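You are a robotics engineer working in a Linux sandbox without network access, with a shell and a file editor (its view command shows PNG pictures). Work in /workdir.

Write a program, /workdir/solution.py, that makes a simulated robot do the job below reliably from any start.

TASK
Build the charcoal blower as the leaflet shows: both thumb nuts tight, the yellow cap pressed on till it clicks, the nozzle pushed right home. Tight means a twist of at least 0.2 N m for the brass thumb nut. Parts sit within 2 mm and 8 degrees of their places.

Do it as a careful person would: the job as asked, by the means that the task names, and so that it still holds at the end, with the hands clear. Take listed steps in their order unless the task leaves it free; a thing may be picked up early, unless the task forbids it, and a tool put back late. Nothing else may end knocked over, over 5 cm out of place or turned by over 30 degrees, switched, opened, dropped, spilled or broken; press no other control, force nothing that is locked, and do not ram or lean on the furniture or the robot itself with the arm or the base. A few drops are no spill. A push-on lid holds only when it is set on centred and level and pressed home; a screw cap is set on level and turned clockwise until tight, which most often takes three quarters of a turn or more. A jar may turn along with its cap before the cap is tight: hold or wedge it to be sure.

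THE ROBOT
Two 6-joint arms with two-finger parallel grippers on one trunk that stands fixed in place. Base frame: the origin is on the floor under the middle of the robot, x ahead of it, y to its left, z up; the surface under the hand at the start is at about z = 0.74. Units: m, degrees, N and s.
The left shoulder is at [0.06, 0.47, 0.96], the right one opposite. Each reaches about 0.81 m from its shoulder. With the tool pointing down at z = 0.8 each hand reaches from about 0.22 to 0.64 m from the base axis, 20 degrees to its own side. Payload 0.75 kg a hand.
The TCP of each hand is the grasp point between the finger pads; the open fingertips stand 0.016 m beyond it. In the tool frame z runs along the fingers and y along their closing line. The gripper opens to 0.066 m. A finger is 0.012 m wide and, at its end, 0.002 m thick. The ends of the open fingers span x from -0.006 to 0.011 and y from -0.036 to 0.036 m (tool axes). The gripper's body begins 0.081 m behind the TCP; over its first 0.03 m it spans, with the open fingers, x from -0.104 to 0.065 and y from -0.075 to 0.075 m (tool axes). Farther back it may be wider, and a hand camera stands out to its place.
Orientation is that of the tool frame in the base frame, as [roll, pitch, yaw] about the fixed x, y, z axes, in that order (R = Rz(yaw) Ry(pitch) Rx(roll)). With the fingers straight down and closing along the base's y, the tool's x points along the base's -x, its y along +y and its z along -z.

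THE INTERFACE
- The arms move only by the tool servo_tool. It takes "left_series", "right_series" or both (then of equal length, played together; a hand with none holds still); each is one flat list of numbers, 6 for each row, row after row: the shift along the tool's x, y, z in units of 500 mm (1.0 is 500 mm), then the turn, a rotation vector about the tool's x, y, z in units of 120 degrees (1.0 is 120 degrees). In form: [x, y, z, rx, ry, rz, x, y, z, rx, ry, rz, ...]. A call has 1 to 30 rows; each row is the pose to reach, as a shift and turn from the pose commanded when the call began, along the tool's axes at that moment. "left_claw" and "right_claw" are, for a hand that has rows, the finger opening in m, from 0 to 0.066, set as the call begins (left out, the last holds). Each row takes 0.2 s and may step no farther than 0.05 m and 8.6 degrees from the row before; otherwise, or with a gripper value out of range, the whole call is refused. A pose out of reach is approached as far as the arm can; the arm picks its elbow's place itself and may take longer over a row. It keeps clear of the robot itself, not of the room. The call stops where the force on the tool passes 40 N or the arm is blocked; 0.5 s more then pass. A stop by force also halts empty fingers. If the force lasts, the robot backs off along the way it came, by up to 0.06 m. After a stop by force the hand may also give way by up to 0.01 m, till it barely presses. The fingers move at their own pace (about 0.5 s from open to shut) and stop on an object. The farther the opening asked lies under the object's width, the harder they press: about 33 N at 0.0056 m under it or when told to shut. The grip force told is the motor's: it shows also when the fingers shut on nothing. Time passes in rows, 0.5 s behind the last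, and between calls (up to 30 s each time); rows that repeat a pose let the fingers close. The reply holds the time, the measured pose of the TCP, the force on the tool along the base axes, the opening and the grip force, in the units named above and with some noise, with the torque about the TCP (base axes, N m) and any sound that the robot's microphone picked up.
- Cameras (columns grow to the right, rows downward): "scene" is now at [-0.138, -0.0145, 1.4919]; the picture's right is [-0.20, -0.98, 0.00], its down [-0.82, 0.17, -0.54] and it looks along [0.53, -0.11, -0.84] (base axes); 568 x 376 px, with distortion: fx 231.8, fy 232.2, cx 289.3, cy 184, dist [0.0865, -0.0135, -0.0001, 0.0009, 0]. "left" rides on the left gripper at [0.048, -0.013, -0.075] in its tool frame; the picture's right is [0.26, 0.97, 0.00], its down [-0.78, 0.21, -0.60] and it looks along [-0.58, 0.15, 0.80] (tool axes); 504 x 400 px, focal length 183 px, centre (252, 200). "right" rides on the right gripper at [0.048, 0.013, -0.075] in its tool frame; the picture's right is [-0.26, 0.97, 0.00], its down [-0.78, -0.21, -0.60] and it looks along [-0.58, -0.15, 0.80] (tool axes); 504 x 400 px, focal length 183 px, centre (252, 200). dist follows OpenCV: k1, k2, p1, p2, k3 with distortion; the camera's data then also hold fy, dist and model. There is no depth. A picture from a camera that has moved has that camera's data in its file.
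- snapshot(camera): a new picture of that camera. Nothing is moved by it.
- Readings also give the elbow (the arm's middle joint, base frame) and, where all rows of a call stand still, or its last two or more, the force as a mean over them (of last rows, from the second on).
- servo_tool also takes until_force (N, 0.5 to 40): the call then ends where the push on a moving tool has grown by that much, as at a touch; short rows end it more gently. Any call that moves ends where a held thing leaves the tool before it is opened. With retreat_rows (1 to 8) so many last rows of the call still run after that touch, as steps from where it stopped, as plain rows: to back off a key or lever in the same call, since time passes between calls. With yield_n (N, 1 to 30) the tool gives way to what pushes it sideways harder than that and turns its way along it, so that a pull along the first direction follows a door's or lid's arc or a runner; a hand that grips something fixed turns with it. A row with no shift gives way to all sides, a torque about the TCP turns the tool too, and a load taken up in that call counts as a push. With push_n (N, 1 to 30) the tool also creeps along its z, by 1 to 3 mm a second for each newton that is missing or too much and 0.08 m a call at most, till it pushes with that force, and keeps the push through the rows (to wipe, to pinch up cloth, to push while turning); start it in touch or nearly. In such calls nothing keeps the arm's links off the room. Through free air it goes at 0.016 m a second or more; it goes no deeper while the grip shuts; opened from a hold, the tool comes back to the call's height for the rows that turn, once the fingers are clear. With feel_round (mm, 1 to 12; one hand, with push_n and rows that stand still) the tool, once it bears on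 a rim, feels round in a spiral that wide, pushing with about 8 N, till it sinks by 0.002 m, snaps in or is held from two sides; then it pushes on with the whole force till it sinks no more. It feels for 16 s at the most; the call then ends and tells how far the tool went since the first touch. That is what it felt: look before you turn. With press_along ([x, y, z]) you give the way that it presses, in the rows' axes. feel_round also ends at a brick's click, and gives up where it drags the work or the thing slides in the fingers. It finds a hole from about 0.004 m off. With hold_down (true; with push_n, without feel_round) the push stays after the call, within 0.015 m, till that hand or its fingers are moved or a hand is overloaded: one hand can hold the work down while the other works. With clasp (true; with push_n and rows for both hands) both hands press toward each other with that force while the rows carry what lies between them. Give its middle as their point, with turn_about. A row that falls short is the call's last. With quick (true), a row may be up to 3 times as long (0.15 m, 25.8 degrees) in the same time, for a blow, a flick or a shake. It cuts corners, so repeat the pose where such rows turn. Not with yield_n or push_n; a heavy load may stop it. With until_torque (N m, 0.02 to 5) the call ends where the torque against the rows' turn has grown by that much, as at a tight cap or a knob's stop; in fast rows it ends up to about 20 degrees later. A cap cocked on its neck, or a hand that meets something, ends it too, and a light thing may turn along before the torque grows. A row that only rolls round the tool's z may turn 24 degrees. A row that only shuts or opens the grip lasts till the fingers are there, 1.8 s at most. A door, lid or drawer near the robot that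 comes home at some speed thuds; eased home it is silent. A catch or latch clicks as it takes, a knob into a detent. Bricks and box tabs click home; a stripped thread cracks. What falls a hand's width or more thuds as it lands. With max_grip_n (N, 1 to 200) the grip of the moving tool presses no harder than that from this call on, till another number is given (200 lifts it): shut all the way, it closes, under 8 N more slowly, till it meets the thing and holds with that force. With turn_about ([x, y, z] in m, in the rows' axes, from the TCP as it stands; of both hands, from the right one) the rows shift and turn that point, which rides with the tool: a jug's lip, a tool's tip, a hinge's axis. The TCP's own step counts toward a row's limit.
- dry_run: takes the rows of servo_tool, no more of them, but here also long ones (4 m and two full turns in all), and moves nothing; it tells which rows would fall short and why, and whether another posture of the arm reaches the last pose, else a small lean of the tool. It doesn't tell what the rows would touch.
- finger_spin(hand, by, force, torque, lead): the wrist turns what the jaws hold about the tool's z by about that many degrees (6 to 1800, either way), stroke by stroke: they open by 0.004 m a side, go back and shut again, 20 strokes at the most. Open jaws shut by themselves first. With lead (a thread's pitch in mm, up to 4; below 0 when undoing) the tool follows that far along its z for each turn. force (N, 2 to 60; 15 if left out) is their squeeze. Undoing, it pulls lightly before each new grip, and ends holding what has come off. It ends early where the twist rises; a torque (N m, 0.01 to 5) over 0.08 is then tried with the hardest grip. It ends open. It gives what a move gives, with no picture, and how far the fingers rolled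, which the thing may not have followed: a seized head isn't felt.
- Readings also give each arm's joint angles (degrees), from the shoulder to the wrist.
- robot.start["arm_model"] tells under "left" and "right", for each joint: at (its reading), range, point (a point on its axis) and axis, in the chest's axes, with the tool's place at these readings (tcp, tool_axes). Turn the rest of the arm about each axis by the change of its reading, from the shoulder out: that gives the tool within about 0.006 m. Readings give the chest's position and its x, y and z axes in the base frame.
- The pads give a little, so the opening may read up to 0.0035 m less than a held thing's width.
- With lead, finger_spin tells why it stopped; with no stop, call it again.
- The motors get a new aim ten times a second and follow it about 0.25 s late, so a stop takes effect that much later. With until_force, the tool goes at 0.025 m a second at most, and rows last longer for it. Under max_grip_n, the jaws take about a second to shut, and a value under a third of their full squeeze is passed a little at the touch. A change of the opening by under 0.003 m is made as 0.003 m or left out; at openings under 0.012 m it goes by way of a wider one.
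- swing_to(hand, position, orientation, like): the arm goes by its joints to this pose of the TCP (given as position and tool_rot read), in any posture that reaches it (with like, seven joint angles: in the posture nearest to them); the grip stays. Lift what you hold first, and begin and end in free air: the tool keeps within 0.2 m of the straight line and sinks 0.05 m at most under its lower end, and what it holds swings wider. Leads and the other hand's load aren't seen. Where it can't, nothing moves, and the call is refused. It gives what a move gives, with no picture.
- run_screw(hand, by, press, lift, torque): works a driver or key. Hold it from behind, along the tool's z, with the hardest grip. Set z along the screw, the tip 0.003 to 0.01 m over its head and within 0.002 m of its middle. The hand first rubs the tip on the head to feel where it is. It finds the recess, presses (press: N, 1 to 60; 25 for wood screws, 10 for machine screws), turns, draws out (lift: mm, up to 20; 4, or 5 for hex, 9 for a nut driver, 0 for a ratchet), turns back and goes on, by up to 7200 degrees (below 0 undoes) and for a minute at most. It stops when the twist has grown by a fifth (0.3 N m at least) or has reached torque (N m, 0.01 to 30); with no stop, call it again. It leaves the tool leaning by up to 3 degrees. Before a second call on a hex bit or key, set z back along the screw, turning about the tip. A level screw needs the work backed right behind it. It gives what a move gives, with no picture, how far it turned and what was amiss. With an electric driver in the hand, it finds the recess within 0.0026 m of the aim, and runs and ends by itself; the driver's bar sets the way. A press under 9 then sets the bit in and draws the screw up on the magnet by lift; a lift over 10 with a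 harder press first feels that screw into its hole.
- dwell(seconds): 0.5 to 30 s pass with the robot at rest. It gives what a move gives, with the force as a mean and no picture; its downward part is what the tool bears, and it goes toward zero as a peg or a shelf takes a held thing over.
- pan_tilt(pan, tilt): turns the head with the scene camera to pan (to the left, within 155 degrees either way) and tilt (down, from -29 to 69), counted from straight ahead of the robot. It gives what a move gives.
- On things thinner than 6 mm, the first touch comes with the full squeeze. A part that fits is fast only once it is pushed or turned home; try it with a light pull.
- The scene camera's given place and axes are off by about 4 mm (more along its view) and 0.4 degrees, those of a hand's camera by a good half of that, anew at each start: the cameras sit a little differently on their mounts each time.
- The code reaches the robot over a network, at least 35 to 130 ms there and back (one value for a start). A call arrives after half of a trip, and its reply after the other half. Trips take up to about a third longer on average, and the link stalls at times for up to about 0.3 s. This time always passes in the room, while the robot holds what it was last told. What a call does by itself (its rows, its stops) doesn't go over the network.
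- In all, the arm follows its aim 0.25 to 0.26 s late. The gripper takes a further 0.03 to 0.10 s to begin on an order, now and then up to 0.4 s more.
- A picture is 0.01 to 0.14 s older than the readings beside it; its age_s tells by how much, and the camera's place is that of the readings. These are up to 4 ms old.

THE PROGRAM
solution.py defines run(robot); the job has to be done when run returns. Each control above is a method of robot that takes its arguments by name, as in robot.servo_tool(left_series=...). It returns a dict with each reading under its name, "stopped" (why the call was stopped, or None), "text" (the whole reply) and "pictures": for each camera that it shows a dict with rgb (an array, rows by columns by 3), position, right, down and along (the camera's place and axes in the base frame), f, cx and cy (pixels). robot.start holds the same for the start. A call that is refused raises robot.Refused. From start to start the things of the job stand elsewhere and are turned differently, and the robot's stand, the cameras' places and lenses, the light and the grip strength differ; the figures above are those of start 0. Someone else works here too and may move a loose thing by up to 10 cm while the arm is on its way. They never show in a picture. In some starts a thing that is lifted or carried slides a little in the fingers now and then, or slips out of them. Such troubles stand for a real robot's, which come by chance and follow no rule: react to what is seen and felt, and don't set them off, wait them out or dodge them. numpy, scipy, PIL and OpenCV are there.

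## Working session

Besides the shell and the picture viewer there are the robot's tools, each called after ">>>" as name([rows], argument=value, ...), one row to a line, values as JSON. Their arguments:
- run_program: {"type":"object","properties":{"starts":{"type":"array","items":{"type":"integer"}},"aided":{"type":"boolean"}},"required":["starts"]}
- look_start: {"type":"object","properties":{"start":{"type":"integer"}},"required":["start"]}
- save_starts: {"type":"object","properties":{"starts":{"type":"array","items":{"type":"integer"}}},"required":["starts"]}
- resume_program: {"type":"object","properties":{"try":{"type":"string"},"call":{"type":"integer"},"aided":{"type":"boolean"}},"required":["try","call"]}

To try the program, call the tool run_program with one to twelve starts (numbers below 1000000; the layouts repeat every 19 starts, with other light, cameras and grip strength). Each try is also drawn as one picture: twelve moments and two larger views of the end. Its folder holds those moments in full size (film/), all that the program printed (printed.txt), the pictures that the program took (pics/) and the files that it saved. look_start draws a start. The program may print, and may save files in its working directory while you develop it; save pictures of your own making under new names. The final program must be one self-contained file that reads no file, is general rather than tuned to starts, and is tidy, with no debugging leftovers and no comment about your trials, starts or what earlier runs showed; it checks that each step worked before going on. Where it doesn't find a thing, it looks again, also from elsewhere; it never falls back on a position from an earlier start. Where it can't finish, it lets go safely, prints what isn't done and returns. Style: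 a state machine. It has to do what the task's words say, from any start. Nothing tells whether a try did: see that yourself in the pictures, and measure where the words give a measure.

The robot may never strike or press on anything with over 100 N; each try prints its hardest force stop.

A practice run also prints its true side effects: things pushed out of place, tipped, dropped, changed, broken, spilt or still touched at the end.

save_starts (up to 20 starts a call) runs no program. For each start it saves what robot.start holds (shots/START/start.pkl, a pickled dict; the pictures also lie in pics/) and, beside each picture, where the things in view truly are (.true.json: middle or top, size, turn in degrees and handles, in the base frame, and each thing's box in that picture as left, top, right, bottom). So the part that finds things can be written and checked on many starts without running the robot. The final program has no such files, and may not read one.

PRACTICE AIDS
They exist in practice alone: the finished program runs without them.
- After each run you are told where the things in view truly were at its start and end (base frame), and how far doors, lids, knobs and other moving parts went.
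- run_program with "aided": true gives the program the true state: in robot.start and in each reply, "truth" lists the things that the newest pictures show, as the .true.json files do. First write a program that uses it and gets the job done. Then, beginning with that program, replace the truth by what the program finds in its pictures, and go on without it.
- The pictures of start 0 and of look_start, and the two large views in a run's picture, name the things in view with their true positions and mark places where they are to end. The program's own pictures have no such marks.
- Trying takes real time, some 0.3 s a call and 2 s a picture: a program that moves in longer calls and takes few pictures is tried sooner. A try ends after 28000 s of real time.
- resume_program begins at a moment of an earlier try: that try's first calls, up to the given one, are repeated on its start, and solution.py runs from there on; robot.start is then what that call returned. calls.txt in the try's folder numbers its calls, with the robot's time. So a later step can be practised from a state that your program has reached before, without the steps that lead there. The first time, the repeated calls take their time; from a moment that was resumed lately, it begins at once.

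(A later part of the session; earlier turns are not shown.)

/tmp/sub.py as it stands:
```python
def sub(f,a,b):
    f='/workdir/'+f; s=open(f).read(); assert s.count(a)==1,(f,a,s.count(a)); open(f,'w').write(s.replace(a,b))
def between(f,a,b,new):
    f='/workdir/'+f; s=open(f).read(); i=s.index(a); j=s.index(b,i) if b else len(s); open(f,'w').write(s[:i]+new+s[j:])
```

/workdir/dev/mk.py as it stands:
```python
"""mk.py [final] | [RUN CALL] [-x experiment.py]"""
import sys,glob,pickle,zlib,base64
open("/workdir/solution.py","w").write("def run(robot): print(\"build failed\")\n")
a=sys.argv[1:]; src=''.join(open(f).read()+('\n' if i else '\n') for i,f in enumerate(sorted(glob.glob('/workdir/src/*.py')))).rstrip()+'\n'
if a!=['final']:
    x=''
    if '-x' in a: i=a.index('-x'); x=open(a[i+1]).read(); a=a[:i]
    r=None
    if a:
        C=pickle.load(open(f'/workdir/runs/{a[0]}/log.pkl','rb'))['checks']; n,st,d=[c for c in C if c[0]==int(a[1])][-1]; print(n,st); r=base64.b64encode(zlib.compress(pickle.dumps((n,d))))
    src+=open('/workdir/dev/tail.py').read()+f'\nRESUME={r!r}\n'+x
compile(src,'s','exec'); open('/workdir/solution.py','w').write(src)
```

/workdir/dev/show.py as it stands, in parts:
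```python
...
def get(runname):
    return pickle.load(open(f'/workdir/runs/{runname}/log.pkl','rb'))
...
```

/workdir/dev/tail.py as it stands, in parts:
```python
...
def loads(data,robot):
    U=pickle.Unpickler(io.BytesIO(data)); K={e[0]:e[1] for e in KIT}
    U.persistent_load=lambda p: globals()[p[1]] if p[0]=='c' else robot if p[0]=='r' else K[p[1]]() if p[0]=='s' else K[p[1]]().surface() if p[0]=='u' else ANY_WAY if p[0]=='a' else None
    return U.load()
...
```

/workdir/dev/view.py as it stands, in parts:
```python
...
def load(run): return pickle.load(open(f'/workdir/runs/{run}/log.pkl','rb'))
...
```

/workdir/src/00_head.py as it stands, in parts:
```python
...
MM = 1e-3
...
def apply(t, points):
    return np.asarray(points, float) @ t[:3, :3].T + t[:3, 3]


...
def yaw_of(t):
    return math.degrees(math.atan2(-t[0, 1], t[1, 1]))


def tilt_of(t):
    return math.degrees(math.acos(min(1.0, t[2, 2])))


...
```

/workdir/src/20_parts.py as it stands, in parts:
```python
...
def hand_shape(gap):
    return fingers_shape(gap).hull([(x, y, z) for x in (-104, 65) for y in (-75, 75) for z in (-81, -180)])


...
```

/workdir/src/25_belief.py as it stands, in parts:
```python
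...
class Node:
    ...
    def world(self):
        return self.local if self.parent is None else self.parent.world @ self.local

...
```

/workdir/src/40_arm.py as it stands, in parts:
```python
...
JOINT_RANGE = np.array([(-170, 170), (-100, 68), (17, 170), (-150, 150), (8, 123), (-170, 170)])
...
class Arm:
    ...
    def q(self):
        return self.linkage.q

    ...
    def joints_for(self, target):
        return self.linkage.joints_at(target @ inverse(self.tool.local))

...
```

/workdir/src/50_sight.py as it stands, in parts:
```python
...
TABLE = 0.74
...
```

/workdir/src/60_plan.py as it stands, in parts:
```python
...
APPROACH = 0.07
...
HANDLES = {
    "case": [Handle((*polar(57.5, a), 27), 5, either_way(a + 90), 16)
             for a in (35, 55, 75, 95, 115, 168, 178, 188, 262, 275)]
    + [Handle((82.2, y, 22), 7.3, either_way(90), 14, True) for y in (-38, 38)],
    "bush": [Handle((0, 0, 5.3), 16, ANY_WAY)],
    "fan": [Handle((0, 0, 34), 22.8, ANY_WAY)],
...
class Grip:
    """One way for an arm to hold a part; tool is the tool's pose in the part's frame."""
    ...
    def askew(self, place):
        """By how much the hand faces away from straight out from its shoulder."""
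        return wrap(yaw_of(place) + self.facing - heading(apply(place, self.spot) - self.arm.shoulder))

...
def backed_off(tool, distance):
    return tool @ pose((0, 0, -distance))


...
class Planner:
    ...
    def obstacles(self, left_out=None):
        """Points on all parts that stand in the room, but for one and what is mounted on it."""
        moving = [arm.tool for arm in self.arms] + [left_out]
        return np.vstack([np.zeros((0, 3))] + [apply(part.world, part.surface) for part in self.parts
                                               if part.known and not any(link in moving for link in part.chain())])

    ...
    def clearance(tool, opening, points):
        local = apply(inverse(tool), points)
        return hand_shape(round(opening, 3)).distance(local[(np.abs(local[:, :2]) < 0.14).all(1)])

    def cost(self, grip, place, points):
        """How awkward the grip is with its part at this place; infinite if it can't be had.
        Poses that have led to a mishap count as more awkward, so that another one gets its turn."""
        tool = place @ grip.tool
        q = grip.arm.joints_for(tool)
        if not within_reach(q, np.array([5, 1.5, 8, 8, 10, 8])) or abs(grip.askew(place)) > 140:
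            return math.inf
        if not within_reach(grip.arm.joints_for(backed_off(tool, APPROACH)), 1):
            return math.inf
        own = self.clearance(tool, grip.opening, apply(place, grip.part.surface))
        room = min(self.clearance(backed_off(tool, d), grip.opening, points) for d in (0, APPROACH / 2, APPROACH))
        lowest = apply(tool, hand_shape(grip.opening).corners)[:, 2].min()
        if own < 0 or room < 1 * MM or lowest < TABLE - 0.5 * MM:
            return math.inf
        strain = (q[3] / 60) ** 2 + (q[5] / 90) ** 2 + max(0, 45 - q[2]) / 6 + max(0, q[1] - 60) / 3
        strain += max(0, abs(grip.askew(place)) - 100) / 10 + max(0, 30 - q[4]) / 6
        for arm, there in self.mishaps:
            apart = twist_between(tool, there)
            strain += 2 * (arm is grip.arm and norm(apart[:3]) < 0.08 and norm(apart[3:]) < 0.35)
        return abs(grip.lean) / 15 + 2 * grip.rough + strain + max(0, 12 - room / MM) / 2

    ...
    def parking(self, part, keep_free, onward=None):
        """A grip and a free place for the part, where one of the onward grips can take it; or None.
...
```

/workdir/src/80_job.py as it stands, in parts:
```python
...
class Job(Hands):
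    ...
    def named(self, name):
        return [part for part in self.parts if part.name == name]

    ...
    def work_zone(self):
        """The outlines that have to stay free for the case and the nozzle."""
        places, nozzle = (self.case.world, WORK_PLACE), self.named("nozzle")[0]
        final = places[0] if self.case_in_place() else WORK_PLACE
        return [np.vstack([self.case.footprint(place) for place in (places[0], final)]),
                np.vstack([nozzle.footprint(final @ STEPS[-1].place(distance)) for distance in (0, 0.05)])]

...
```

```bash
cd /workdir; PYTHONPATH=/tmp python3 - <<'E'
from sub import *
sub('src/60_plan.py','lowest < TABLE - 0.5 * MM','lowest < TABLE - 1.5 * MM')
E
python3 dev/mk.py; df -h /workdir | tail -1; du -sh runs; cat dev/brief.py
```

```text
/dev/vda        252G  5.6G   76G   7% /
4.2G	runs
"""brief.py RUN... : one short account for each run"""
import sys,glob,re
for r in sys.argv[1:]:
  for f in sorted(glob.glob(f'/workdir/runs/{r}*/out.txt')):
    o=[]; last=None
    for l in open(f):
        l=l.rstrip(); m=re.match(r'\[(\d+)\] (.*)',l)
        if not m: o.append('\n   '+l); continue
        n,t=m.groups(); t=t.strip()
        if t.startswith('=='):
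            st=t.split()[1]
            if st in('search','recover') or (st=='line_up' and last=='enter'): o.append(f'<{st}@{n}>')
            last=st
        elif t.startswith('take'): w=t.split(); o.append(w[1][:4]+('' if last=='fetch' else '~'))
        elif t.startswith('look'):
            ch=re.findall(r' (-[a-z]+)',t.split('|')[0]); o+=ch
        elif t.startswith('settle failed'): o.append('sf')
        elif 'left the tool' in t or 'is built' in t: o.append('LEFT' if 'left the' in t else 'BUILT')
        elif 'Setback' in t: o.append('{'+t[14:].replace('the ','')+'}')
        elif t.startswith(('gap','off')): pass
        elif 'heard: snap' in t: o.append('SNAP')
        elif 'twist' in t and 'stopped' in t or 'torque' in t and 'Setback' not in t: o.append('tq')
        else: o.append(f'\n   [{n}] {t[:170]}\n  ')
    print(f.split('/')[3],*o)
```

>>> run_program(starts=[125,126,127,128,129,130,131,132,133,134,135,136], aided=true)

```text
start 125: the program ran to its end; ended at 1241 s after 793 calls; force stops 0; side effects: none; picture: runs/040_start125/film.png
truly, at the start (base frame, m): fan wheel middle [0.389, 0.229, 0.761], turned -60.0 degrees; blower side plate middle [0.571, 0.379, 0.765], turned 83.0 degrees; cream double gear middle [0.564, -0.094, 0.75], turned -149.0 degrees; red crank gear middle [0.45, -0.338, 0.75], turned -49.0 degrees; blower crank middle [0.401, -0.215, 0.761], turned 98.0 degrees; blower nozzle middle [0.628, -0.244, 0.757], turned 50.0 degrees; brass thumb nut middle [0.504, 0.212, 0.747], turned 158.0 degrees; brass thumb nut middle [0.476, 0.075, 0.747], turned -87.0 degrees; yellow crank cap middle [0.46, 0.121, 0.747], turned -23.0 degrees; blue blower case middle [0.587, 0.055, 0.77], turned -90.0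 degrees
truly, at the end (base frame, m): fan wheel middle [0.293, -0.015, 0.776], turned -97.0 degrees; blower side plate middle [0.287, -0.023, 0.805], turned -96.0 degrees; cream double gear middle [0.297, 0.018, 0.797], turned -96.0 degrees; red crank gear middle [0.327, -0.005, 0.809], turned -6.0 degrees; blower crank middle [0.325, -0.03, 0.829], turned -96.0 degrees; blower nozzle middle [0.241, -0.141, 0.758], turned -96.0 degrees; brass thumb nut middle [0.239, 0.031, 0.791], turned 80.0 degrees; brass thumb nut middle [0.324, -0.081, 0.791], turned -165.0 degrees; yellow crank cap middle [0.327, -0.006, 0.829], turned -75.0 degrees; blue faucet lever middle [0.478, 0.602, 0.746], turned -140.0 degrees; blue gland nut middle [0.46, 0.69, 0.748], turned -90.0 degrees; black seat ring middle [0.55, 0.68, 0.745], turned -90.0 degrees

start 126: the program ran to its end; ended at 1200 s after 789 calls; force stops 0; side effects: none; picture: runs/040_start126/film.png
truly, at the start (base frame, m): bronze bush middle [0.413, -0.135, 0.745], turned 35.0 degrees; fan wheel middle [0.417, 0.247, 0.761], turned -106.0 degrees; blower side plate middle [0.622, 0.321, 0.765], turned -50.0 degrees; cream double gear middle [0.363, 0.053, 0.75], turned 92.0 degrees; red crank gear middle [0.506, -0.313, 0.75], turned -161.0 degrees; blower crank middle [0.602, -0.173, 0.761], turned -55.0 degrees; blower nozzle middle [0.651, -0.353, 0.757], turned 3.0 degrees; brass thumb nut middle [0.432, 0.128, 0.747], turned -100.0 degrees; brass thumb nut middle [0.461, -0.053, 0.747], turned -132.0 degrees; yellow crank cap middle [0.51, -0.139, 0.747], turned 93.0 degrees; blue blower case middle [0.587, 0.005, 0.77], turned -90.0 degrees
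truly, at the end (base frame, m): fan wheel middle [0.292, -0.007, 0.776], turned -135.0 degrees; blower side plate middle [0.285, -0.014, 0.805], turned -97.0 degrees; cream double gear middle [0.296, 0.026, 0.797], turned 85.0 degrees; red crank gear middle [0.326, 0.002, 0.809], turned -96.0 degrees; blower crank middle [0.323, -0.022, 0.829], turned -96.0 degrees; blower nozzle middle [0.236, -0.131, 0.758], turned -97.0 degrees; brass thumb nut middle [0.238, 0.041, 0.791], turned -163.0 degrees; brass thumb nut middle [0.321, -0.073, 0.791], turned -150.0 degrees; yellow crank cap middle [0.326, 0.002, 0.828], turned 145.0 degrees; blue faucet lever middle [0.478, 0.552, 0.746], turned -140.0 degrees; blue gland nut middle [0.46, 0.64, 0.748], turned -90.0 degrees; brass spindle middle [0.57, 0.56, 0.766], turned -90.0 degrees

start 127: the program ran to its end; ended at 1140 s after 717 calls; force stops 0; side effects: none; picture: runs/040_start127/film.png
truly, at the start (base frame, m): bronze bush middle [0.461, -0.238, 0.745], turned -63.0 degrees; fan wheel middle [0.39, 0.351, 0.761], turned -63.0 degrees; blower side plate middle [0.58, 0.332, 0.765], turned 83.0 degrees; cream double gear middle [0.463, 0.098, 0.75], turned 178.0 degrees; red crank gear middle [0.466, -0.165, 0.75], turned 110.0 degrees; blower crank middle [0.586, -0.276, 0.761], turned 98.0 degrees; blower nozzle middle [0.594, -0.125, 0.757], turned -141.0 degrees; brass thumb nut middle [0.434, 0.182, 0.747], turned -58.0 degrees; brass thumb nut middle [0.492, 0.223, 0.747], turned -24.0 degrees; yellow crank cap middle [0.377, -0.045, 0.747], turned 175.0 degrees; blue blower case middle [0.587, 0.055, 0.77], turned -90.0 degrees
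truly, at the end (base frame, m): fan wheel middle [0.306, -0.006, 0.776], turned -97.0 degrees; blower side plate middle [0.299, -0.013, 0.805], turned -96.0 degrees; cream double gear middle [0.31, 0.028, 0.797], turned 84.0 degrees; red crank gear middle [0.34, 0.004, 0.809], turned 174.0 degrees; blower crank middle [0.337, -0.02, 0.829], turned -96.0 degrees; blower nozzle middle [0.252, -0.13, 0.758], turned -96.0 degrees; brass thumb nut middle [0.336, -0.071, 0.791], turned -174.0 degrees; brass thumb nut middle [0.251, 0.042, 0.791], turned -98.0 degrees; yellow crank cap middle [0.34, 0.004, 0.828], turned -147.0 degrees; blue faucet lever middle [0.478, 0.602, 0.746], turned -140.0 degrees; blue gland nut middle [0.46, 0.69, 0.748], turned -90.0 degrees; black seat ring middle [0.55, 0.68, 0.745], turned -90.0 degrees

start 128: the program ran to its end; ended at 1191 s after 791 calls; force stops 0; side effects: none; picture: runs/040_start128/film.png
truly, at the start (base frame, m): bronze bush middle [0.361, 0.112, 0.745], turned 92.0 degrees; fan wheel middle [0.32, 0.214, 0.761], turned -133.0 degrees; blower side plate middle [0.592, 0.31, 0.765], turned -18.0 degrees; cream double gear middle [0.522, -0.368, 0.75], turned 94.0 degrees; red crank gear middle [0.287, -0.112, 0.75], turned 175.0 degrees; blower crank middle [0.766, -0.278, 0.761], turned 7.0 degrees; blower nozzle middle [0.65, -0.293, 0.757], turned 127.0 degrees; brass thumb nut middle [0.412, 0.011, 0.747], turned 41.0 degrees; brass thumb nut middle [0.324, 0.017, 0.747], turned -146.0 degrees; yellow crank cap middle [0.434, -0.104, 0.747], turned -103.0 degrees; blue blower case middle [0.587, -0.045, 0.77], turned -90.0 degrees; blue faucet lever middle [0.478, 0.502, 0.746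], turned -140.0 degrees
truly, at the end (base frame, m): fan wheel middle [0.309, -0.007, 0.776], turned -167.0 degrees; blower side plate middle [0.303, -0.015, 0.805], turned -94.0 degrees; cream double gear middle [0.312, 0.026, 0.797], turned -95.0 degrees; red crank gear middle [0.343, 0.004, 0.809], turned 176.0 degrees; blower crank middle [0.341, -0.021, 0.829], turned -94.0 degrees; blower nozzle middle [0.26, -0.134, 0.758], turned -94.0 degrees; brass thumb nut middle [0.253, 0.038, 0.791], turned -73.0 degrees; brass thumb nut middle [0.341, -0.072, 0.791], turned -22.0 degrees; yellow crank cap middle [0.343, 0.004, 0.828], turned -61.0 degrees; blue faucet lever middle [0.478, 0.502, 0.746], turned -140.0 degrees; blue gland nut middle [0.46, 0.59, 0.748], turned -90.0 degrees; brass spindle middle [0.57, 0.51, 0.766], turned -90.0 degrees; black seat ring middle [0.55, 0.58, 0.745], turned -90.0 degrees

start 129: the program ran to its end; ended at 1015 s after 632 calls; force stops 0; side effects: none; picture: runs/040_start129/film.png
truly, at the start (base frame, m): bronze bush middle [0.476, -0.293, 0.745], turned -140.0 degrees; fan wheel middle [0.504, 0.239, 0.761], turned -146.0 degrees; blower side plate middle [0.668, 0.257, 0.765], turned 8.0 degrees; cream double gear middle [0.358, -0.229, 0.75], turned -92.0 degrees; red crank gear middle [0.318, -0.11, 0.75], turned 113.0 degrees; blower crank middle [0.538, -0.372, 0.761], turned -131.0 degrees; blower nozzle middle [0.623, -0.227, 0.757], turned -110.0 degrees; brass thumb nut middle [0.408, 0.079, 0.747], turned 116.0 degrees; brass thumb nut middle [0.525, 0.105, 0.747], turned -169.0 degrees; yellow crank cap middle [0.45, -0.033, 0.747], turned 148.0 degrees; blue gland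 nut middle [0.46, 0.59, 0.748], turned -90.0 degrees; blue blower case middle [0.587, -0.045, 0.77], turned -90.0 degrees; blue faucet lever middle [0.478, 0.502, 0.746], turned -140.0 degrees; black seat ring middle [0.55, 0.58, 0.745], turned -90.0 degrees; brass spindle middle [0.57, 0.51, 0.766], turned -90.0 degrees
truly, at the end (base frame, m): fan wheel middle [0.302, -0.011, 0.776], turned 152.0 degrees; blower side plate middle [0.296, -0.017, 0.805], turned -100.0 degrees; cream double gear middle [0.309, 0.022, 0.797], turned -101.0 degrees; red crank gear middle [0.201, -0.104, 0.75], turned 133.0 degrees; blower crank middle [0.538, -0.372, 0.761], turned -131.0 degrees; blower nozzle middle [0.623, -0.227, 0.757], turned -110.0 degrees; brass thumb nut middle [0.252, 0.04, 0.791], turned 34.0 degrees; brass thumb nut middle [0.329, -0.078, 0.791], turned -160.0 degrees; yellow crank cap middle [0.448, -0.198, 0.747], turned 138.0 degrees; blue faucet lever middle [0.478, 0.502, 0.746], turned -140.0 degrees; blue gland nut middle [0.46, 0.59, 0.748], turned -90.0 degrees; brass spindle middle [0.57, 0.51, 0.766], turned -90.0 degrees; black seat ring middle [0.55, 0.58, 0.745], turned -90.0 degrees

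start 130: the program ran to its end; ended at 1272 s after 816 calls; force stops 1, the hardest at 40 N; side effects: tp spindle was pushed out of place; picture: runs/040_start130/film.png
truly, at the start (base frame, m): bronze bush middle [0.469, 0.099, 0.745], turned 71.0 degrees; fan wheel middle [0.459, 0.257, 0.761], turned 83.0 degrees; blower side plate middle [0.642, 0.231, 0.765], turned -99.0 degrees; cream double gear middle [0.443, -0.259, 0.75], turned -172.0 degrees; red crank gear middle [0.432, -0.01, 0.75], turned 122.0 degrees; blower crank middle [0.487, -0.115, 0.761], turned -45.0 degrees; blower nozzle middle [0.567, -0.271, 0.757], turned -131.0 degrees; brass thumb nut middle [0.403, 0.116, 0.747], turned -62.0 degrees; brass thumb nut middle [0.299, 0.11, 0.747], turned 66.0 degrees; yellow crank cap middle [0.357, 0.015, 0.747], turned -7.0 degrees; blue blower case middle [0.587, 0.055, 0.77], turned -90.0 degrees
truly, at the end (base frame, m): fan wheel middle [0.249, -0.037, 0.776], turned 58.0 degrees; blower side plate middle [0.244, -0.045, 0.805], turned -85.0 degrees; cream double gear middle [0.443, -0.259, 0.75], turned -172.0 degrees; red crank gear middle [0.411, -0.154, 0.75], turned 132.0 degrees; blower crank middle [0.487, -0.115, 0.761], turned -45.0 degrees; blower nozzle middle [0.567, -0.271, 0.757], turned -131.0 degrees; brass thumb nut middle [0.291, -0.096, 0.797], turned -9.0 degrees; yellow crank cap middle [0.349, 0.142, 0.747], turned 4.0 degrees; blue faucet lever middle [0.478, 0.602, 0.746], turned -140.0 degrees; blue gland nut middle [0.46, 0.69, 0.748], turned -90.0 degrees; black seat ring middle [0.55, 0.68, 0.745], turned -90.0 degrees; brass spindle middle [0.332, -0.153, 0.766], turned 177.0 degrees

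start 131: the program ran to its end; ended at 1352 s after 872 calls; force stops 0; side effects: none; picture: runs/040_start131/film.png
truly, at the start (base frame, m): bronze bush middle [0.499, -0.38, 0.745], turned 30.0 degrees; fan wheel middle [0.334, 0.09, 0.761], turned 74.0 degrees; blower side plate middle [0.603, 0.322, 0.765], turned 140.0 degrees; cream double gear middle [0.458, -0.103, 0.75], turned -3.0 degrees; red crank gear middle [0.297, -0.234, 0.75], turned -74.0 degrees; blower crank middle [0.589, -0.253, 0.761], turned -146.0 degrees; blower nozzle middle [0.584, -0.356, 0.757], turned 94.0 degrees; brass thumb nut middle [0.595, 0.157, 0.747], turned -9.0 degrees; brass thumb nut middle [0.437, 0.07, 0.747], turned -22.0 degrees; yellow crank cap middle [0.395, -0.092, 0.747], turned -176.0 degrees; blue blower case middle [0.587, -0.045, 0.77], turned -90.0 degrees
truly, at the end (base frame, m): fan wheel middle [0.307, -0.011, 0.776], turned 46.0 degrees; blower side plate middle [0.3, -0.019, 0.805], turned -99.0 degrees; cream double gear middle [0.312, 0.022, 0.797], turned 81.0 degrees; red crank gear middle [0.34, -0.003, 0.809], turned -8.0 degrees; blower crank middle [0.337, -0.028, 0.829], turned -98.0 degrees; blower nozzle middle [0.248, -0.134, 0.758], turned -99.0 degrees; brass thumb nut middle [0.254, 0.038, 0.791], turned 19.0 degrees; brass thumb nut middle [0.334, -0.078, 0.791], turned -116.0 degrees; yellow crank cap middle [0.341, -0.003, 0.828], turned -140.0 degrees; blue faucet lever middle [0.478, 0.502, 0.746], turned -140.0 degrees; blue gland nut middle [0.46, 0.59, 0.748], turned -90.0 degrees; brass spindle middle [0.57, 0.51, 0.766], turned -90.0 degrees; black seat ring middle [0.55, 0.58, 0.745],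 turned -90.0 degrees

start 132: the program ran to its end; ended at 1261 s after 814 calls; force stops 0; side effects: none; picture: runs/040_start132/film.png
truly, at the start (base frame, m): bronze bush middle [0.545, -0.389, 0.745], turned 66.0 degrees; fan wheel middle [0.505, 0.241, 0.761], turned -65.0 degrees; blower side plate middle [0.709, 0.245, 0.765], turned 73.0 degrees; cream double gear middle [0.586, -0.281, 0.75], turned 91.0 degrees; red crank gear middle [0.413, -0.194, 0.75], turned -59.0 degrees; blower crank middle [0.415, 0.007, 0.761], turned 81.0 degrees; blower nozzle middle [0.532, -0.215, 0.757], turned -179.0 degrees; brass thumb nut middle [0.447, 0.143, 0.747], turned -107.0 degrees; brass thumb nut middle [0.463, -0.077, 0.747], turned 32.0 degrees; yellow crank cap middle [0.313, -0.032, 0.747], turned -158.0 degrees; blue blower case middle [0.587, -0.045, 0.77], turned -90.0 degrees
truly, at the end (base frame, m): fan wheel middle [0.303, -0.002, 0.776], turned -95.0 degrees; blower side plate middle [0.297, -0.009, 0.805], turned -94.0 degrees; cream double gear middle [0.306, 0.032, 0.797], turned -95.0 degrees; red crank gear middle [0.337, 0.009, 0.809], turned -3.0 degrees; blower crank middle [0.335, -0.016, 0.829], turned -94.0 degrees; blower nozzle middle [0.254, -0.128, 0.758], turned -94.0 degrees; brass thumb nut middle [0.248, 0.044, 0.791], turned 108.0 degrees; brass thumb nut middle [0.336, -0.066, 0.791], turned 17.0 degrees; yellow crank cap middle [0.337, 0.009, 0.828], turned -177.0 degrees; blue faucet lever middle [0.478, 0.502, 0.746], turned -140.0 degrees; blue gland nut middle [0.46, 0.59, 0.748], turned -90.0 degrees; brass spindle middle [0.57, 0.51, 0.766], turned -90.0 degrees; black seat ring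 middle [0.55, 0.58, 0.745], turned -90.0 degrees

start 133: the program ran to its end; ended at 1430 s after 920 calls; force stops 0; side effects: none; picture: runs/040_start133/film.png
truly, at the start (base frame, m): bronze bush middle [0.462, -0.37, 0.745], turned -42.0 degrees; fan wheel middle [0.338, 0.226, 0.761], turned 71.0 degrees; blower side plate middle [0.589, 0.18, 0.765], turned -90.0 degrees; cream double gear middle [0.379, -0.292, 0.75], turned 47.0 degrees; red crank gear middle [0.595, -0.232, 0.75], turned -54.0 degrees; blower crank middle [0.375, -0.184, 0.761], turned -137.0 degrees; blower nozzle middle [0.686, -0.202, 0.757], turned -80.0 degrees; brass thumb nut middle [0.389, 0.078, 0.747], turned -101.0 degrees; brass thumb nut middle [0.443, 0.112, 0.747], turned -70.0 degrees; yellow crank cap middle [0.445, -0.021, 0.747], turned 111.0 degrees; blue blower case middle [0.587, -0.045, 0.77], turned -90.0 degrees
truly, at the end (base frame, m): fan wheel middle [0.293, -0.005, 0.776], turned 52.0 degrees; blower side plate middle [0.287, -0.012, 0.805], turned -90.0 degrees; cream double gear middle [0.293, 0.029, 0.797], turned 89.0 degrees; red crank gear middle [0.325, 0.009, 0.809], turned 91.0 degrees; blower crank middle [0.326, -0.016, 0.829], turned -90.0 degrees; blower nozzle middle [0.686, -0.202, 0.757], turned -80.0 degrees; brass thumb nut middle [0.33, -0.067, 0.791], turned -107.0 degrees; brass thumb nut middle [0.234, 0.036, 0.791], turned -83.0 degrees; yellow crank cap middle [0.325, 0.009, 0.828], turned 157.0 degrees; blue faucet lever middle [0.478, 0.502, 0.746], turned -140.0 degrees; blue gland nut middle [0.46, 0.59, 0.748], turned -90.0 degrees; brass spindle middle [0.57, 0.51, 0.766], turned -90.0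 degrees; black seat ring middle [0.55, 0.58, 0.745], turned -90.0 degrees

start 134: the program ran to its end; ended at 1130 s after 703 calls; force stops 0; side effects: none; picture: runs/040_start134/film.png
truly, at the start (base frame, m): bronze bush middle [0.412, -0.152, 0.745], turned 142.0 degrees; fan wheel middle [0.424, 0.405, 0.761], turned -17.0 degrees; blower side plate middle [0.61, 0.288, 0.765], turned -32.0 degrees; cream double gear middle [0.42, -0.077, 0.75], turned 87.0 degrees; red crank gear middle [0.658, -0.188, 0.75], turned -102.0 degrees; blower crank middle [0.512, -0.096, 0.761], turned -38.0 degrees; blower nozzle middle [0.624, -0.301, 0.757], turned 87.0 degrees; brass thumb nut middle [0.463, 0.163, 0.747], turned -33.0 degrees; brass thumb nut middle [0.352, 0.061, 0.747], turned -23.0 degrees; yellow crank cap middle [0.362, 0.114, 0.747], turned 161.0 degrees; blue blower case middle [0.587, 0.055, 0.77], turned -90.0 degrees
truly, at the end (base frame, m): fan wheel middle [0.306, -0.01, 0.776], turned -65.0 degrees; blower side plate middle [0.298, -0.017, 0.805], turned -102.0 degrees; cream double gear middle [0.313, 0.023, 0.797], turned 78.0 degrees; red crank gear middle [0.34, -0.004, 0.809], turned -12.0 degrees; blower crank middle [0.336, -0.028, 0.829], turned -102.0 degrees; blower nozzle middle [0.24, -0.129, 0.758], turned -102.0 degrees; brass thumb nut middle [0.256, 0.042, 0.791], turned -157.0 degrees; brass thumb nut middle [0.329, -0.078, 0.791], turned -61.0 degrees; yellow crank cap middle [0.34, -0.004, 0.828], turned 104.0 degrees; blue faucet lever middle [0.478, 0.602, 0.746], turned -140.0 degrees; blue gland nut middle [0.46, 0.69, 0.748], turned -90.0 degrees; brass spindle middle [0.57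, 0.61, 0.766], turned -90.0 degrees; black seat ring middle [0.55, 0.68, 0.745], turned -90.0 degrees

start 135: the program ran to its end; ended at 586 s after 364 calls; force stops 0; side effects: none; picture: runs/040_start135/film.png
truly, at the start (base frame, m): bronze bush middle [0.429, 0.118, 0.745], turned -61.0 degrees; fan wheel middle [0.552, 0.271, 0.761], turned 41.0 degrees; blower side plate middle [0.749, 0.294, 0.765], turned 143.0 degrees; cream double gear middle [0.446, -0.178, 0.75], turned -80.0 degrees; red crank gear middle [0.296, -0.154, 0.75], turned -137.0 degrees; blower crank middle [0.608, -0.243, 0.761], turned -27.0 degrees; blower nozzle middle [0.488, -0.37, 0.757], turned -64.0 degrees; brass thumb nut middle [0.378, 0.082, 0.747], turned 15.0 degrees; brass thumb nut middle [0.472, -0.089, 0.747], turned 19.0 degrees; yellow crank cap middle [0.472, -0.238, 0.747], turned 172.0 degrees; blue blower case middle [0.587, -0.045, 0.77], turned -90.0 degrees
truly, at the end (base frame, m): fan wheel middle [0.314, -0.008, 0.776], turned 24.0 degrees; blower side plate middle [0.406, 0.1, 0.788], turned -124.0 degrees; cream double gear middle [0.446, -0.178, 0.75], turned -80.0 degrees; red crank gear middle [0.382, -0.237, 0.75], turned -143.0 degrees; blower crank middle [0.608, -0.243, 0.761], turned -27.0 degrees; blower nozzle middle [0.488, -0.37, 0.757], turned -64.0 degrees; brass thumb nut middle [0.521, -0.276, 0.747], turned -3.0 degrees; yellow crank cap middle [0.472, -0.238, 0.747], turned 172.0 degrees; blue faucet lever middle [0.478, 0.502, 0.746], turned -140.0 degrees; blue gland nut middle [0.46, 0.59, 0.748], turned -90.0 degrees; brass spindle middle [0.57, 0.51, 0.766], turned -90.0 degrees; black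 seat ring middle [0.55, 0.58, 0.745], turned -90.0 degrees

start 136: the program ran to its end; ended at 357 s after 224 calls; force stops 0; side effects: none; picture: runs/040_start136/film.png
truly, at the start (base frame, m): bronze bush middle [0.466, -0.41, 0.745], turned 83.0 degrees; fan wheel middle [0.463, 0.023, 0.761], turned 100.0 degrees; blower side plate middle [0.702, 0.195, 0.765], turned -22.0 degrees; cream double gear middle [0.491, -0.325, 0.75], turned 57.0 degrees; red crank gear middle [0.764, -0.43, 0.75], turned 11.0 degrees; blower crank middle [0.295, -0.325, 0.761], turned 49.0 degrees; blower nozzle middle [0.631, -0.429, 0.757], turned 56.0 degrees; brass thumb nut middle [0.327, -0.009, 0.747], turned -91.0 degrees; brass thumb nut middle [0.335, -0.144, 0.747], turned -165.0 degrees; yellow crank cap middle [0.403, -0.208, 0.747], turned 164.0 degrees; blue blower case middle [0.587, -0.145, 0.77], turned -90.0 degrees
truly, at the end (base frame, m): fan wheel middle [0.301, -0.015, 0.776], turned 51.0 degrees; blower side plate middle [0.702, 0.195, 0.765], turned -22.0 degrees; cream double gear middle [0.491, -0.325, 0.75], turned 57.0 degrees; red crank gear middle [0.764, -0.43, 0.75], turned 11.0 degrees; blower crank middle [0.295, -0.325, 0.761], turned 49.0 degrees; blower nozzle middle [0.631, -0.429, 0.757], turned 56.0 degrees; brass thumb nut middle [0.329, 0.094, 0.747], turned -85.0 degrees; brass thumb nut middle [0.349, -0.22, 0.747], turned -169.0 degrees; yellow crank cap middle [0.407, -0.242, 0.747], turned 168.0 degrees; blue gland nut middle [0.46, 0.49, 0.748], turned -90.0 degrees; blue faucet lever middle [0.478, 0.402, 0.746], turned -140.0 degrees; black seat ring middle [0.55, 0.48, 0.745], turned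 -90.0 degrees; brass spindle middle [0.57, 0.41, 0.766], turned -90.0 degrees
```

```bash
cd /workdir; python3 dev/brief.py 040
```

```text
040_start125 <search@2> bush~ cap~ nut~ case~ bush sf fan LEFT {line_up: fan has slipped in fingers.} <recover@170> fan plat sf nut sf tq nut sf nut <line_up@432> tq crea crea red -crank <search@612> cran cap sf <line_up@680> SNAP nozz nozz sf sf BUILT 
   [793] done real 1388 sim 1241 looks 171
  
040_start126 <search@2> crea~ nut~ case~ bush fan <line_up@160> plat <line_up@208> sf nut tq nut <line_up@400> tq crea red cran cran sf cap sf SNAP nozz nozz BUILT 
   [789] done real 1446 sim 1200 looks 167
  
040_start127 <search@2> cap~ crea~ case~ bush <line_up@131> fan sf plat {fetch: plate lies elsewhere.} <recover@204> plat sf <line_up@245> nut tq nut nut tq crea <line_up@542> red cran cap SNAP nozz nozz BUILT 
   [717] done real 1391 sim 1140 looks 167
  
040_start128 <search@2> red~ nut~ nut~ cap~ case~ bush <line_up@162> fan plat nut tq nut sf sf sf tq case~ crea red sf <line_up@614> nozz cran cran cap sf SNAP nozz BUILT 
   [791] done real 1303 sim 1191 looks 171
  
040_start129 <search@2> nut~ cap~ case~ bush fan plat plat nut {fetch: fingers missed nut.} <recover@216> <search@219> nut tq nut nut tq crea sf <line_up@517> <search@534> <search@566> <search@598> <search@630> 
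   [632] >> Not done: the red gear, the crank, the cap, the nozzle.
   
   [632] done real 1116 sim 1015 looks 161
  
040_start130 <search@2> cap~ nut~ red~ bush~ case~ bush fan sf plat sf plat nut sf tq nut sf {fetch: hand doesn't get to nut.} <recover@392> nut sf {fetch: hand doesn't get to nut.} <recover@408> nut sf nut sf {fetch: hand doesn't get to nut.} <recover@454> nut <line_up@492> 
   [510] swing_to stops so far: 1, the hardest at 40 N stopped (right hand): the force on the tool passed its limit at 40 N (the readings are from after the stop); the commanded p
   sf {screw: fingers missed nut.} <recover@535> {check: nut isn't in its place.} <recover@544> <search@547> <search@577> <search@609> nut -nut {fetch: nut doesn't show where it was.} <recover@640> nut {fetch: nut lies elsewhere.} <recover@645> nut nut {line_up: case doesn't show where it was.} <recover@681> <search@688> <search@718> <search@750> <search@782> <search@814> 
   [816] >> Not done: the nut, the cream gear, the red gear, the crank, the cap, the nozzle.
   
   [816] done real 1371 sim 1272 looks 224
  
040_start131 <search@2> red~ fan~ cap~ nut~ crea~ case~ bush fan <line_up@210> sf plat nut nut tq nut {fetch: nut lies elsewhere.} <recover@471> nut nut tq crea red cran cran cap SNAP nozz BUILT 
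   [872] done real 1466 sim 1352 looks 180
  
040_start132 <search@2> cap~ sf cran~ nut~ case~ bush fan plat plat sf nut sf nut <line_up@415> tq crea LEFT {line_up: cream gear has slipped in fingers.} <recover@530> crea <line_up@560> red sf <line_up@619> cran cap sf <line_up@714> SNAP nozz sf <line_up@779> BUILT 
   [814] done real 1443 sim 1261 looks 178
  
040_start133 <search@2> cap~ case~ bush sf fan sf plat plat sf nut sf tq nut nut sf tq crea sf sf red LEFT {fetch: red gear has slipped in fingers.} <recover@588> red sf sf cran cap sf SNAP <search@720> <search@752> {fetch: nozzle can't be got at.} <recover@780> <search@783> <search@813> <search@845> {fetch: nozzle can't be got at.} <recover@849> <search@852> <search@882> <search@914> {fetch: nozzle can't be got at.} <recover@918> 
   [920] >> Not done: the nozzle.
   
   [920] done real 1494 sim 1430 looks 225
  
040_start134 <search@2> nut~ cap~ crea~ cran~ case~ bush fan plat nut tq nut nut sf tq crea red sf red cran cap SNAP nozz nozz BUILT 
   [703] done real 1374 sim 1130 looks 161
  
040_start135 <search@2> red~ nut~ case~ bush sf nut~ fan LEFT {fetch: fan has slipped in fingers.} <recover@164> fan plat sf plat LEFT {line_up: plate has slipped in fingers.} <recover@233> <search@236> <search@266> <search@298> <search@330> <search@362> 
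   [364] >> Not done: the plate, the nut, the nut, the cream gear, the red gear, the crank, the cap, the nozzle.
   
   [364] done real 681 sim 586 looks 115
  
040_start136 <search@2> nut~ nut~ cap~ case~ bush -bush {fetch: bush doesn't show where it was.} <recover@108> <search@111> bush <line_up@135> <search@164> fan {fetch: plate can't be got at.} <recover@207> <search@210> {fetch: plate can't be got at.} <recover@212> <search@215> {fetch: plate can't be got at.} <recover@217> <search@220> {fetch: plate can't be got at.} <recover@222> 
   [224] >> Not done: the plate, the nut, the nut, the cream gear, the red gear, the crank, the cap, the nozzle.
   
   [224] done real 560 sim 357 looks 68
  
```

```bash
cd /workdir/dev; cat > why.py <<'E'
from show import *
r,call,name=sys.argv[1],int(sys.argv[2]),sys.argv[3].replace('_',' ')
r=glob.glob('/workdir/runs/'+r.replace('_','_start'))[0].split('/')[-1]
job=loads([c for c in get(r)['checks'] if c[0]<=call and c[1]=='fetch'][-1][2],None)
c=[p for p in job.named(name) if p.lying][0]; print(c.world[:2,3],yaw_of(c.world),tilt_of(c.world)); P=job.planner; pts=P.obstacles(c)
for arm in job.rig.arms: print(arm.side,arm.linkage.errors[:6].round(1),(arm.linkage.errors[6:]*1000).round(1))
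rows=[]
for h in HANDLES[name]:
  for arm in job.rig.arms:
    for f in h.facings:
        for lean in (0,12,22,30,38,45,52,60,68):
            g=Grip(arm,c,h,f,lean); tool=c.world@g.tool; q=arm.joints_for(tool)
            m=np.minimum(q-JOINT_RANGE[:,0],JOINT_RANGE[:,1]-q)-np.array([5, 1.5, 8, 8, 10, 8]); qa=arm.joints_for(backed_off(tool, APPROACH)); ma=(np.minimum(qa-JOINT_RANGE[:,0],JOINT_RANGE[:,1]-qa)-1)
            room = min(P.clearance(backed_off(tool, d), g.opening, pts) for d in (0, APPROACH / 2, APPROACH))
            if abs(g.askew(c.world))<140: rows.append((min(m.min(),ma.min()),arm.side[0],np.round(h.spot),f,lean,q.round(),m.argmin(),round(ma.min(),1),'ask',round(g.askew(c.world)),'own',round(P.clearance(tool, g.opening, apply(c.world, c.surface))*1000,1),'room',round(room*1000),'low',round((apply(tool, hand_shape(g.opening).corners)[:, 2].min()-TABLE)*1000,1),'cost',round(P.cost(g,c.world,pts),1)))
for x in sorted(rows,key=lambda x:-x[0])[:int(sys.argv[4])]: print(round(x[0],1),*x[1:])
print(P.parking(c,job.work_zone()))
E
python3 why.py 040_133 780 nozzle 14; python3 why.py 040_136 207 plate 14
```

```text
[ 0.69 -0.15] -79.30989314057437 0.01082701436751976
left [-0.   0.3 -0.3  1.8 -0.  -0.2] [-0.7 -0.7  0.4]
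right [ 0.6 -0.1 -0.4 -0.4 -2.2  2.7] [-2.1 -0.6 -1.4]
-0.5 r [40  0 29] 142 52 [ 13.  67.  47.  59.  47. -88.] 1 13.3 ask 39 own 0.0 room 1000 low 23.5 cost inf
-0.7 r [40  0 29] 142 60 [  11.   67.   51.   75.   46. -103.] 1 12.0 ask 39 own -1.1 room 1000 low 22.7 cost inf
-0.9 r [18  0 29] 142 52 [ 15.  67.  46.  59.  45. -86.] 1 13.4 ask 37 own -1.0 room 1000 low 23.5 cost inf
-1.0 r [18  0 29] 142 60 [  13.   67.   51.   75.   45. -102.] 1 12.2 ask 37 own -2.4 room 1000 low 22.7 cost inf
-2.0 r [40  0 29] 142 45 [ 14.  68.  40.  45.  51. -75.] 1 12.9 ask 39 own 0.4 room 1000 low 23.7 cost inf
-2.5 r [40  0 29] 142 68 [  10.   69.   54.   89.   49. -117.] 1 9.1 ask 39 own -1.9 room 1000 low 7.3 cost inf
-2.6 r [18  0 29] 142 68 [  12.   69.   53.   90.   47. -116.] 1 9.4 ask 37 own -4.3 room 1000 low 7.3 cost inf
-2.7 r [18  0 29] 142 45 [ 16.  69.  38.  44.  50. -72.] 1 12.8 ask 37 own -0.3 room 1000 low 23.7 cost inf
-6.4 r [40  0 29] 142 38 [ 15.  73.  28.  33.  59. -62.] 1 10.7 ask 39 own 1.6 room 1000 low 23.9 cost inf
-8.2 r [18  0 29] 142 38 [ 17.  75.  24.  32.  59. -59.] 1 10.3 ask 37 own 0.9 room 1000 low 23.9 cost inf
-13.3 r [38  0 17] 0 0 [ 23.  78.  12.   0.  93. 100.] 2 -6.3 ask -103 own 8.8 room 1000 low 14.4 cost inf
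-13.3 r [38  0 17] 0 12 [ 26.  78.  12. -11.  96. 103.] 2 -6.3 ask -103 own 8.5 room 1000 low 13.4 cost inf
-13.3 r [38  0 17] 0 22 [ 29.  79.  12. -20.  99. 105.] 2 -7.0 ask -103 own 8.1 room 1000 low 12.7 cost inf
-13.3 r [38  0 17] 180 0 [ 23.  78.  12.   0.  93. -79.] 2 -6.3 ask 77 own 9.4 room 1000 low 14.4 cost inf
None
[0.7  0.21] -88.00094554985355 0.1874787234480247
left [-0.9  0.3 -0.4  2.7 -1.9 -1.1] [-4.2  1.9  0.1]
right [ 0.5  0.2 -0.6 -1.9 -0.6  1.9] [-2.   4.5 -0.9]
-0.4 l [33. 14.  8.] 75 68 [ -27.   67.   63.  136.   24. -146.] 1 3.7 ask 11 own 1.3 room 1000 low -13.7 cost inf
-0.5 l [33. 14.  8.] 60 45 [-22.  67.  46. -12.  24.  13.] 1 7.3 ask -4 own 5.6 room 1000 low 3.0 cost inf
-0.9 l [33. 14.  8.] 45 60 [-17.  67.  55. -93.  23. 104.] 1 14.3 ask -19 own 5.6 room 1000 low 1.8 cost inf
-1.1 l [33. 14.  8.] 75 52 [-27.  66.  53.  47.  17. -56.] 4 5.6 ask 11 own 2.7 room 1000 low 2.9 cost inf
-1.3 l [33. 14.  8.] 45 52 [-18.  68.  49. -57.  25.  69.] 1 14.4 ask -19 own 6.8 room 1000 low 2.9 cost inf
-1.4 l [33. 14.  8.] 75 45 [-26.  68.  45.  21.  27. -31.] 1 11.8 ask 11 own 3.2 room 1000 low 3.0 cost inf
-1.9 l [ 0. 34. 11.] 60 45 [-19.  68.  43. -17.  26.  20.] 1 9.8 ask -7 own 5.5 room 1000 low 5.6 cost inf
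-2.1 l [ 0. 34. 11.] 75 45 [-22.  69.  43.  15.  27. -22.] 1 10.6 ask 8 own 4.2 room 1000 low 5.6 cost inf
-2.2 l [33. 14.  8.] 45 68 [ -17.   69.   58. -120.   29.  131.] 1 11.6 ask -19 own 3.5 room 1000 low -13.6 cost inf
-2.7 l [ 0. 34. 11.] 45 60 [-13.  69.  51. -85.  27.  98.] 1 13.0 ask -22 own 4.6 room 1000 low 4.4 cost inf
-2.7 l [33. 14.  8.] 75 60 [ -27.   66.   59.  104.   15. -114.] 4 12.4 ask 11 own 2.1 room 1000 low 1.7 cost inf
-2.8 l [ 0. 34. 11.] 75 52 [-23.  66.  52.  36.  15. -44.] 4 2.3 ask 8 own 5.6 room 1000 low 5.5 cost inf
-3.1 l [ 0. 34. 11.] 90 60 [-28.  70.  50.  78.  28. -95.] 1 12.5 ask 23 own -0.7 room 1000 low 4.3 cost inf
-3.4 l [ 0. 34. 11.] 45 52 [-14.  70.  44. -55.  30.  68.] 1 13.8 ask -22 own 5.1 room 1000 low 5.5 cost inf
None
```

```bash
cd /workdir/dev; python3 - <<'E'
import pickle
s=pickle.load(open('/workdir/shots/0/start.pkl','rb'))
import pprint
m=s['arm_model']['left']
pprint.pprint(m,width=170,compact=True)
E
cat layouts.py | head -30; cat kin.py | head -40
```

```text
{'at': [55.04, 32.57, 0.0, 49.23, 0.03, 99.64, 54.81],
 'axis': [[0.0, 0.0, -1.0], [0.8195, 0.5731, 0.0], [0.0, 0.0, 0.0], [0.8195, 0.5731, 0.0], [-0.5672, 0.8111, -0.1426], [0.8196, 0.573, -0.0005],
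          [0.0149, -0.0204, 0.9997]],
 'point': [[0.06, 0.47, -0.0481], [0.06, 0.47, 0.0], [0.06, 0.47, 0.0], [0.1813, 0.2965, 0.2208], [0.2948, 0.1343, 0.2493], [0.3515, 0.0532, 0.2635],
           [0.3499, 0.0553, 0.1588]],
 'range': [[-175.0, 175.0], [-104.0, 70.0], [0.0, 0.0], [2.0, 178.0], [-175.0, 175.0], [-105.0, 126.0], [-175.0, 175.0]],
 'slides': [False, False, False, False, False, False, False],
 'tcp': [0.3486, 0.0572, 0.0638],
 'tool_axes': [[-0.9999, 0.0031, 0.0142], [0.0034, 0.9998, 0.0203], [-0.0141, 0.0204, -0.9997]]}
from lib import *
import json
LAY=[]
for s in range(19):
    T={}; other={}
    for c in('scene','left','right'):
        for t in json.load(open(f'/workdir/shots/{s}/pics/000_{c}.true.json'))['things']:
            if t['name'] in TR: T[(t['name'],tuple(t['centre']))]=truepose(t)
            else: other[t['name']]=t
    LAY.append((list(T.values()),other))
if __name__=='__main__':
    G={'plate':(*TALL_AXLE,0),'nozzle':(35,0,0)}
    for s,(P,o) in enumerate(LAY):
        cy=[T for k,T in P if k=='case'][0][1,3]; far=[]; mid=[]
        for k,T in P:
            p=apply(T,np.array(G.get(k,(0,0,0)))*MM); d=min(norm(p[:2]-x[:2]) for x in SHOULDERS.values())
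            if d>0.56 and k!='case': far.append(f'{k}({p[0]:.2f},{p[1]:.2f}){d:.2f}')
            if k!='case' and p[0]<0.6 and abs(p[1]-(-0.04+(cy+0.02)*np.clip((p[0]-0.32)/0.26,0,1)))<0.13: mid.append(k)
        print(s,len(P),round(cy,2),*far,'|',*mid)
    for s in(0,2,9,5):
        print({k:(t['centre'],t['size'],t['yaw'],t['tilt']) for k,t in LAY[s][1].items() if 'leaf' in k or 'manual' in k or 'body' in k}, list(LAY[s][1]))
import numpy as np, cv2, pickle, time, math
from scipy.spatial.transform import Rotation as Rot
def rpy(v): return Rot.from_euler('xyz', v, degrees=True).as_matrix()
def torpy(R): return Rot.from_matrix(R).as_euler('xyz', degrees=True).tolist()
DOWN=np.diag([-1.,1,-1])
def Rz(a): return Rot.from_euler('z',a,degrees=True).as_matrix()
def Ry(a): return Rot.from_euler('y',a,degrees=True).as_matrix()
def Rx(a): return Rot.from_euler('x',a,degrees=True).as_matrix()
SH={'left':np.array([0.06,0.47,0.96]),'right':np.array([0.06,-0.47,0.96])}
def ik(hand,p,R):
    w=np.asarray(p)-0.2*R[:,2]-SH[hand]
    head=math.degrees(math.atan2(w[1],w[0])); r=math.hypot(w[0],w[1]); d=math.hypot(r,w[2])
    a=math.hypot(0.3,0.06); b=0.3
    if d>a+b-1e-4 or d<0.1: return None
    e=math.degrees(math.acos((d*d-a*a-b*b)/(2*a*b)))
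    al=math.degrees(math.acos((a*a+d*d-b*b)/(2*a*d)))
    q2=math.degrees(math.atan2(r,w[2]))-al-11.31
    q4=e+11.31
    F=Rz(head)@Ry(q2+q4-90)
    M=F.T@R@np.array([[0,0,-1.],[0,1,0],[1,0,0]]).T.T
    z=F.T@R[:,2]
    q6=math.degrees(math.acos(np.clip(z[0],-1,1)))
    q5=math.degrees(math.atan2(z[1],-z[2]))
    G=F@Rx(q5)@Ry(q6)
    y=G.T@R[:,1]
    q7=math.degrees(math.atan2(y[2],y[1]))
    s=1 if hand=='right' else -1
    return np.array([s*head,q2,0,q4,s*q5,q6,s*q7])
def ok(q,m=3):
    return q is not None and q[1]<70-m and q[3]>11.31+3*m and abs(q[4])<120 and q[5]<126-m and abs(q[6])<175-m
CAM={'left':np.array([0.048,-0.013,-0.075]),'right':np.array([0.048,0.013,-0.075])}
def fk(hand,q):
    s=1 if hand=='right' else -1
    B=Rz(s*q[0]); U=B@Ry(q[1]); F=B@Ry(q[1]+q[3]-90)
    w=SH[hand]+U@[0.06,0,0.3]+F@[0.3,0,0]
    R=F@Rx(s*q[4])@Ry(q[5])@Rx(s*q[6])@np.array([[0,0,1.],[0,1,0],[-1,0,0]])
    return w+0.2*R[:,2],R
```

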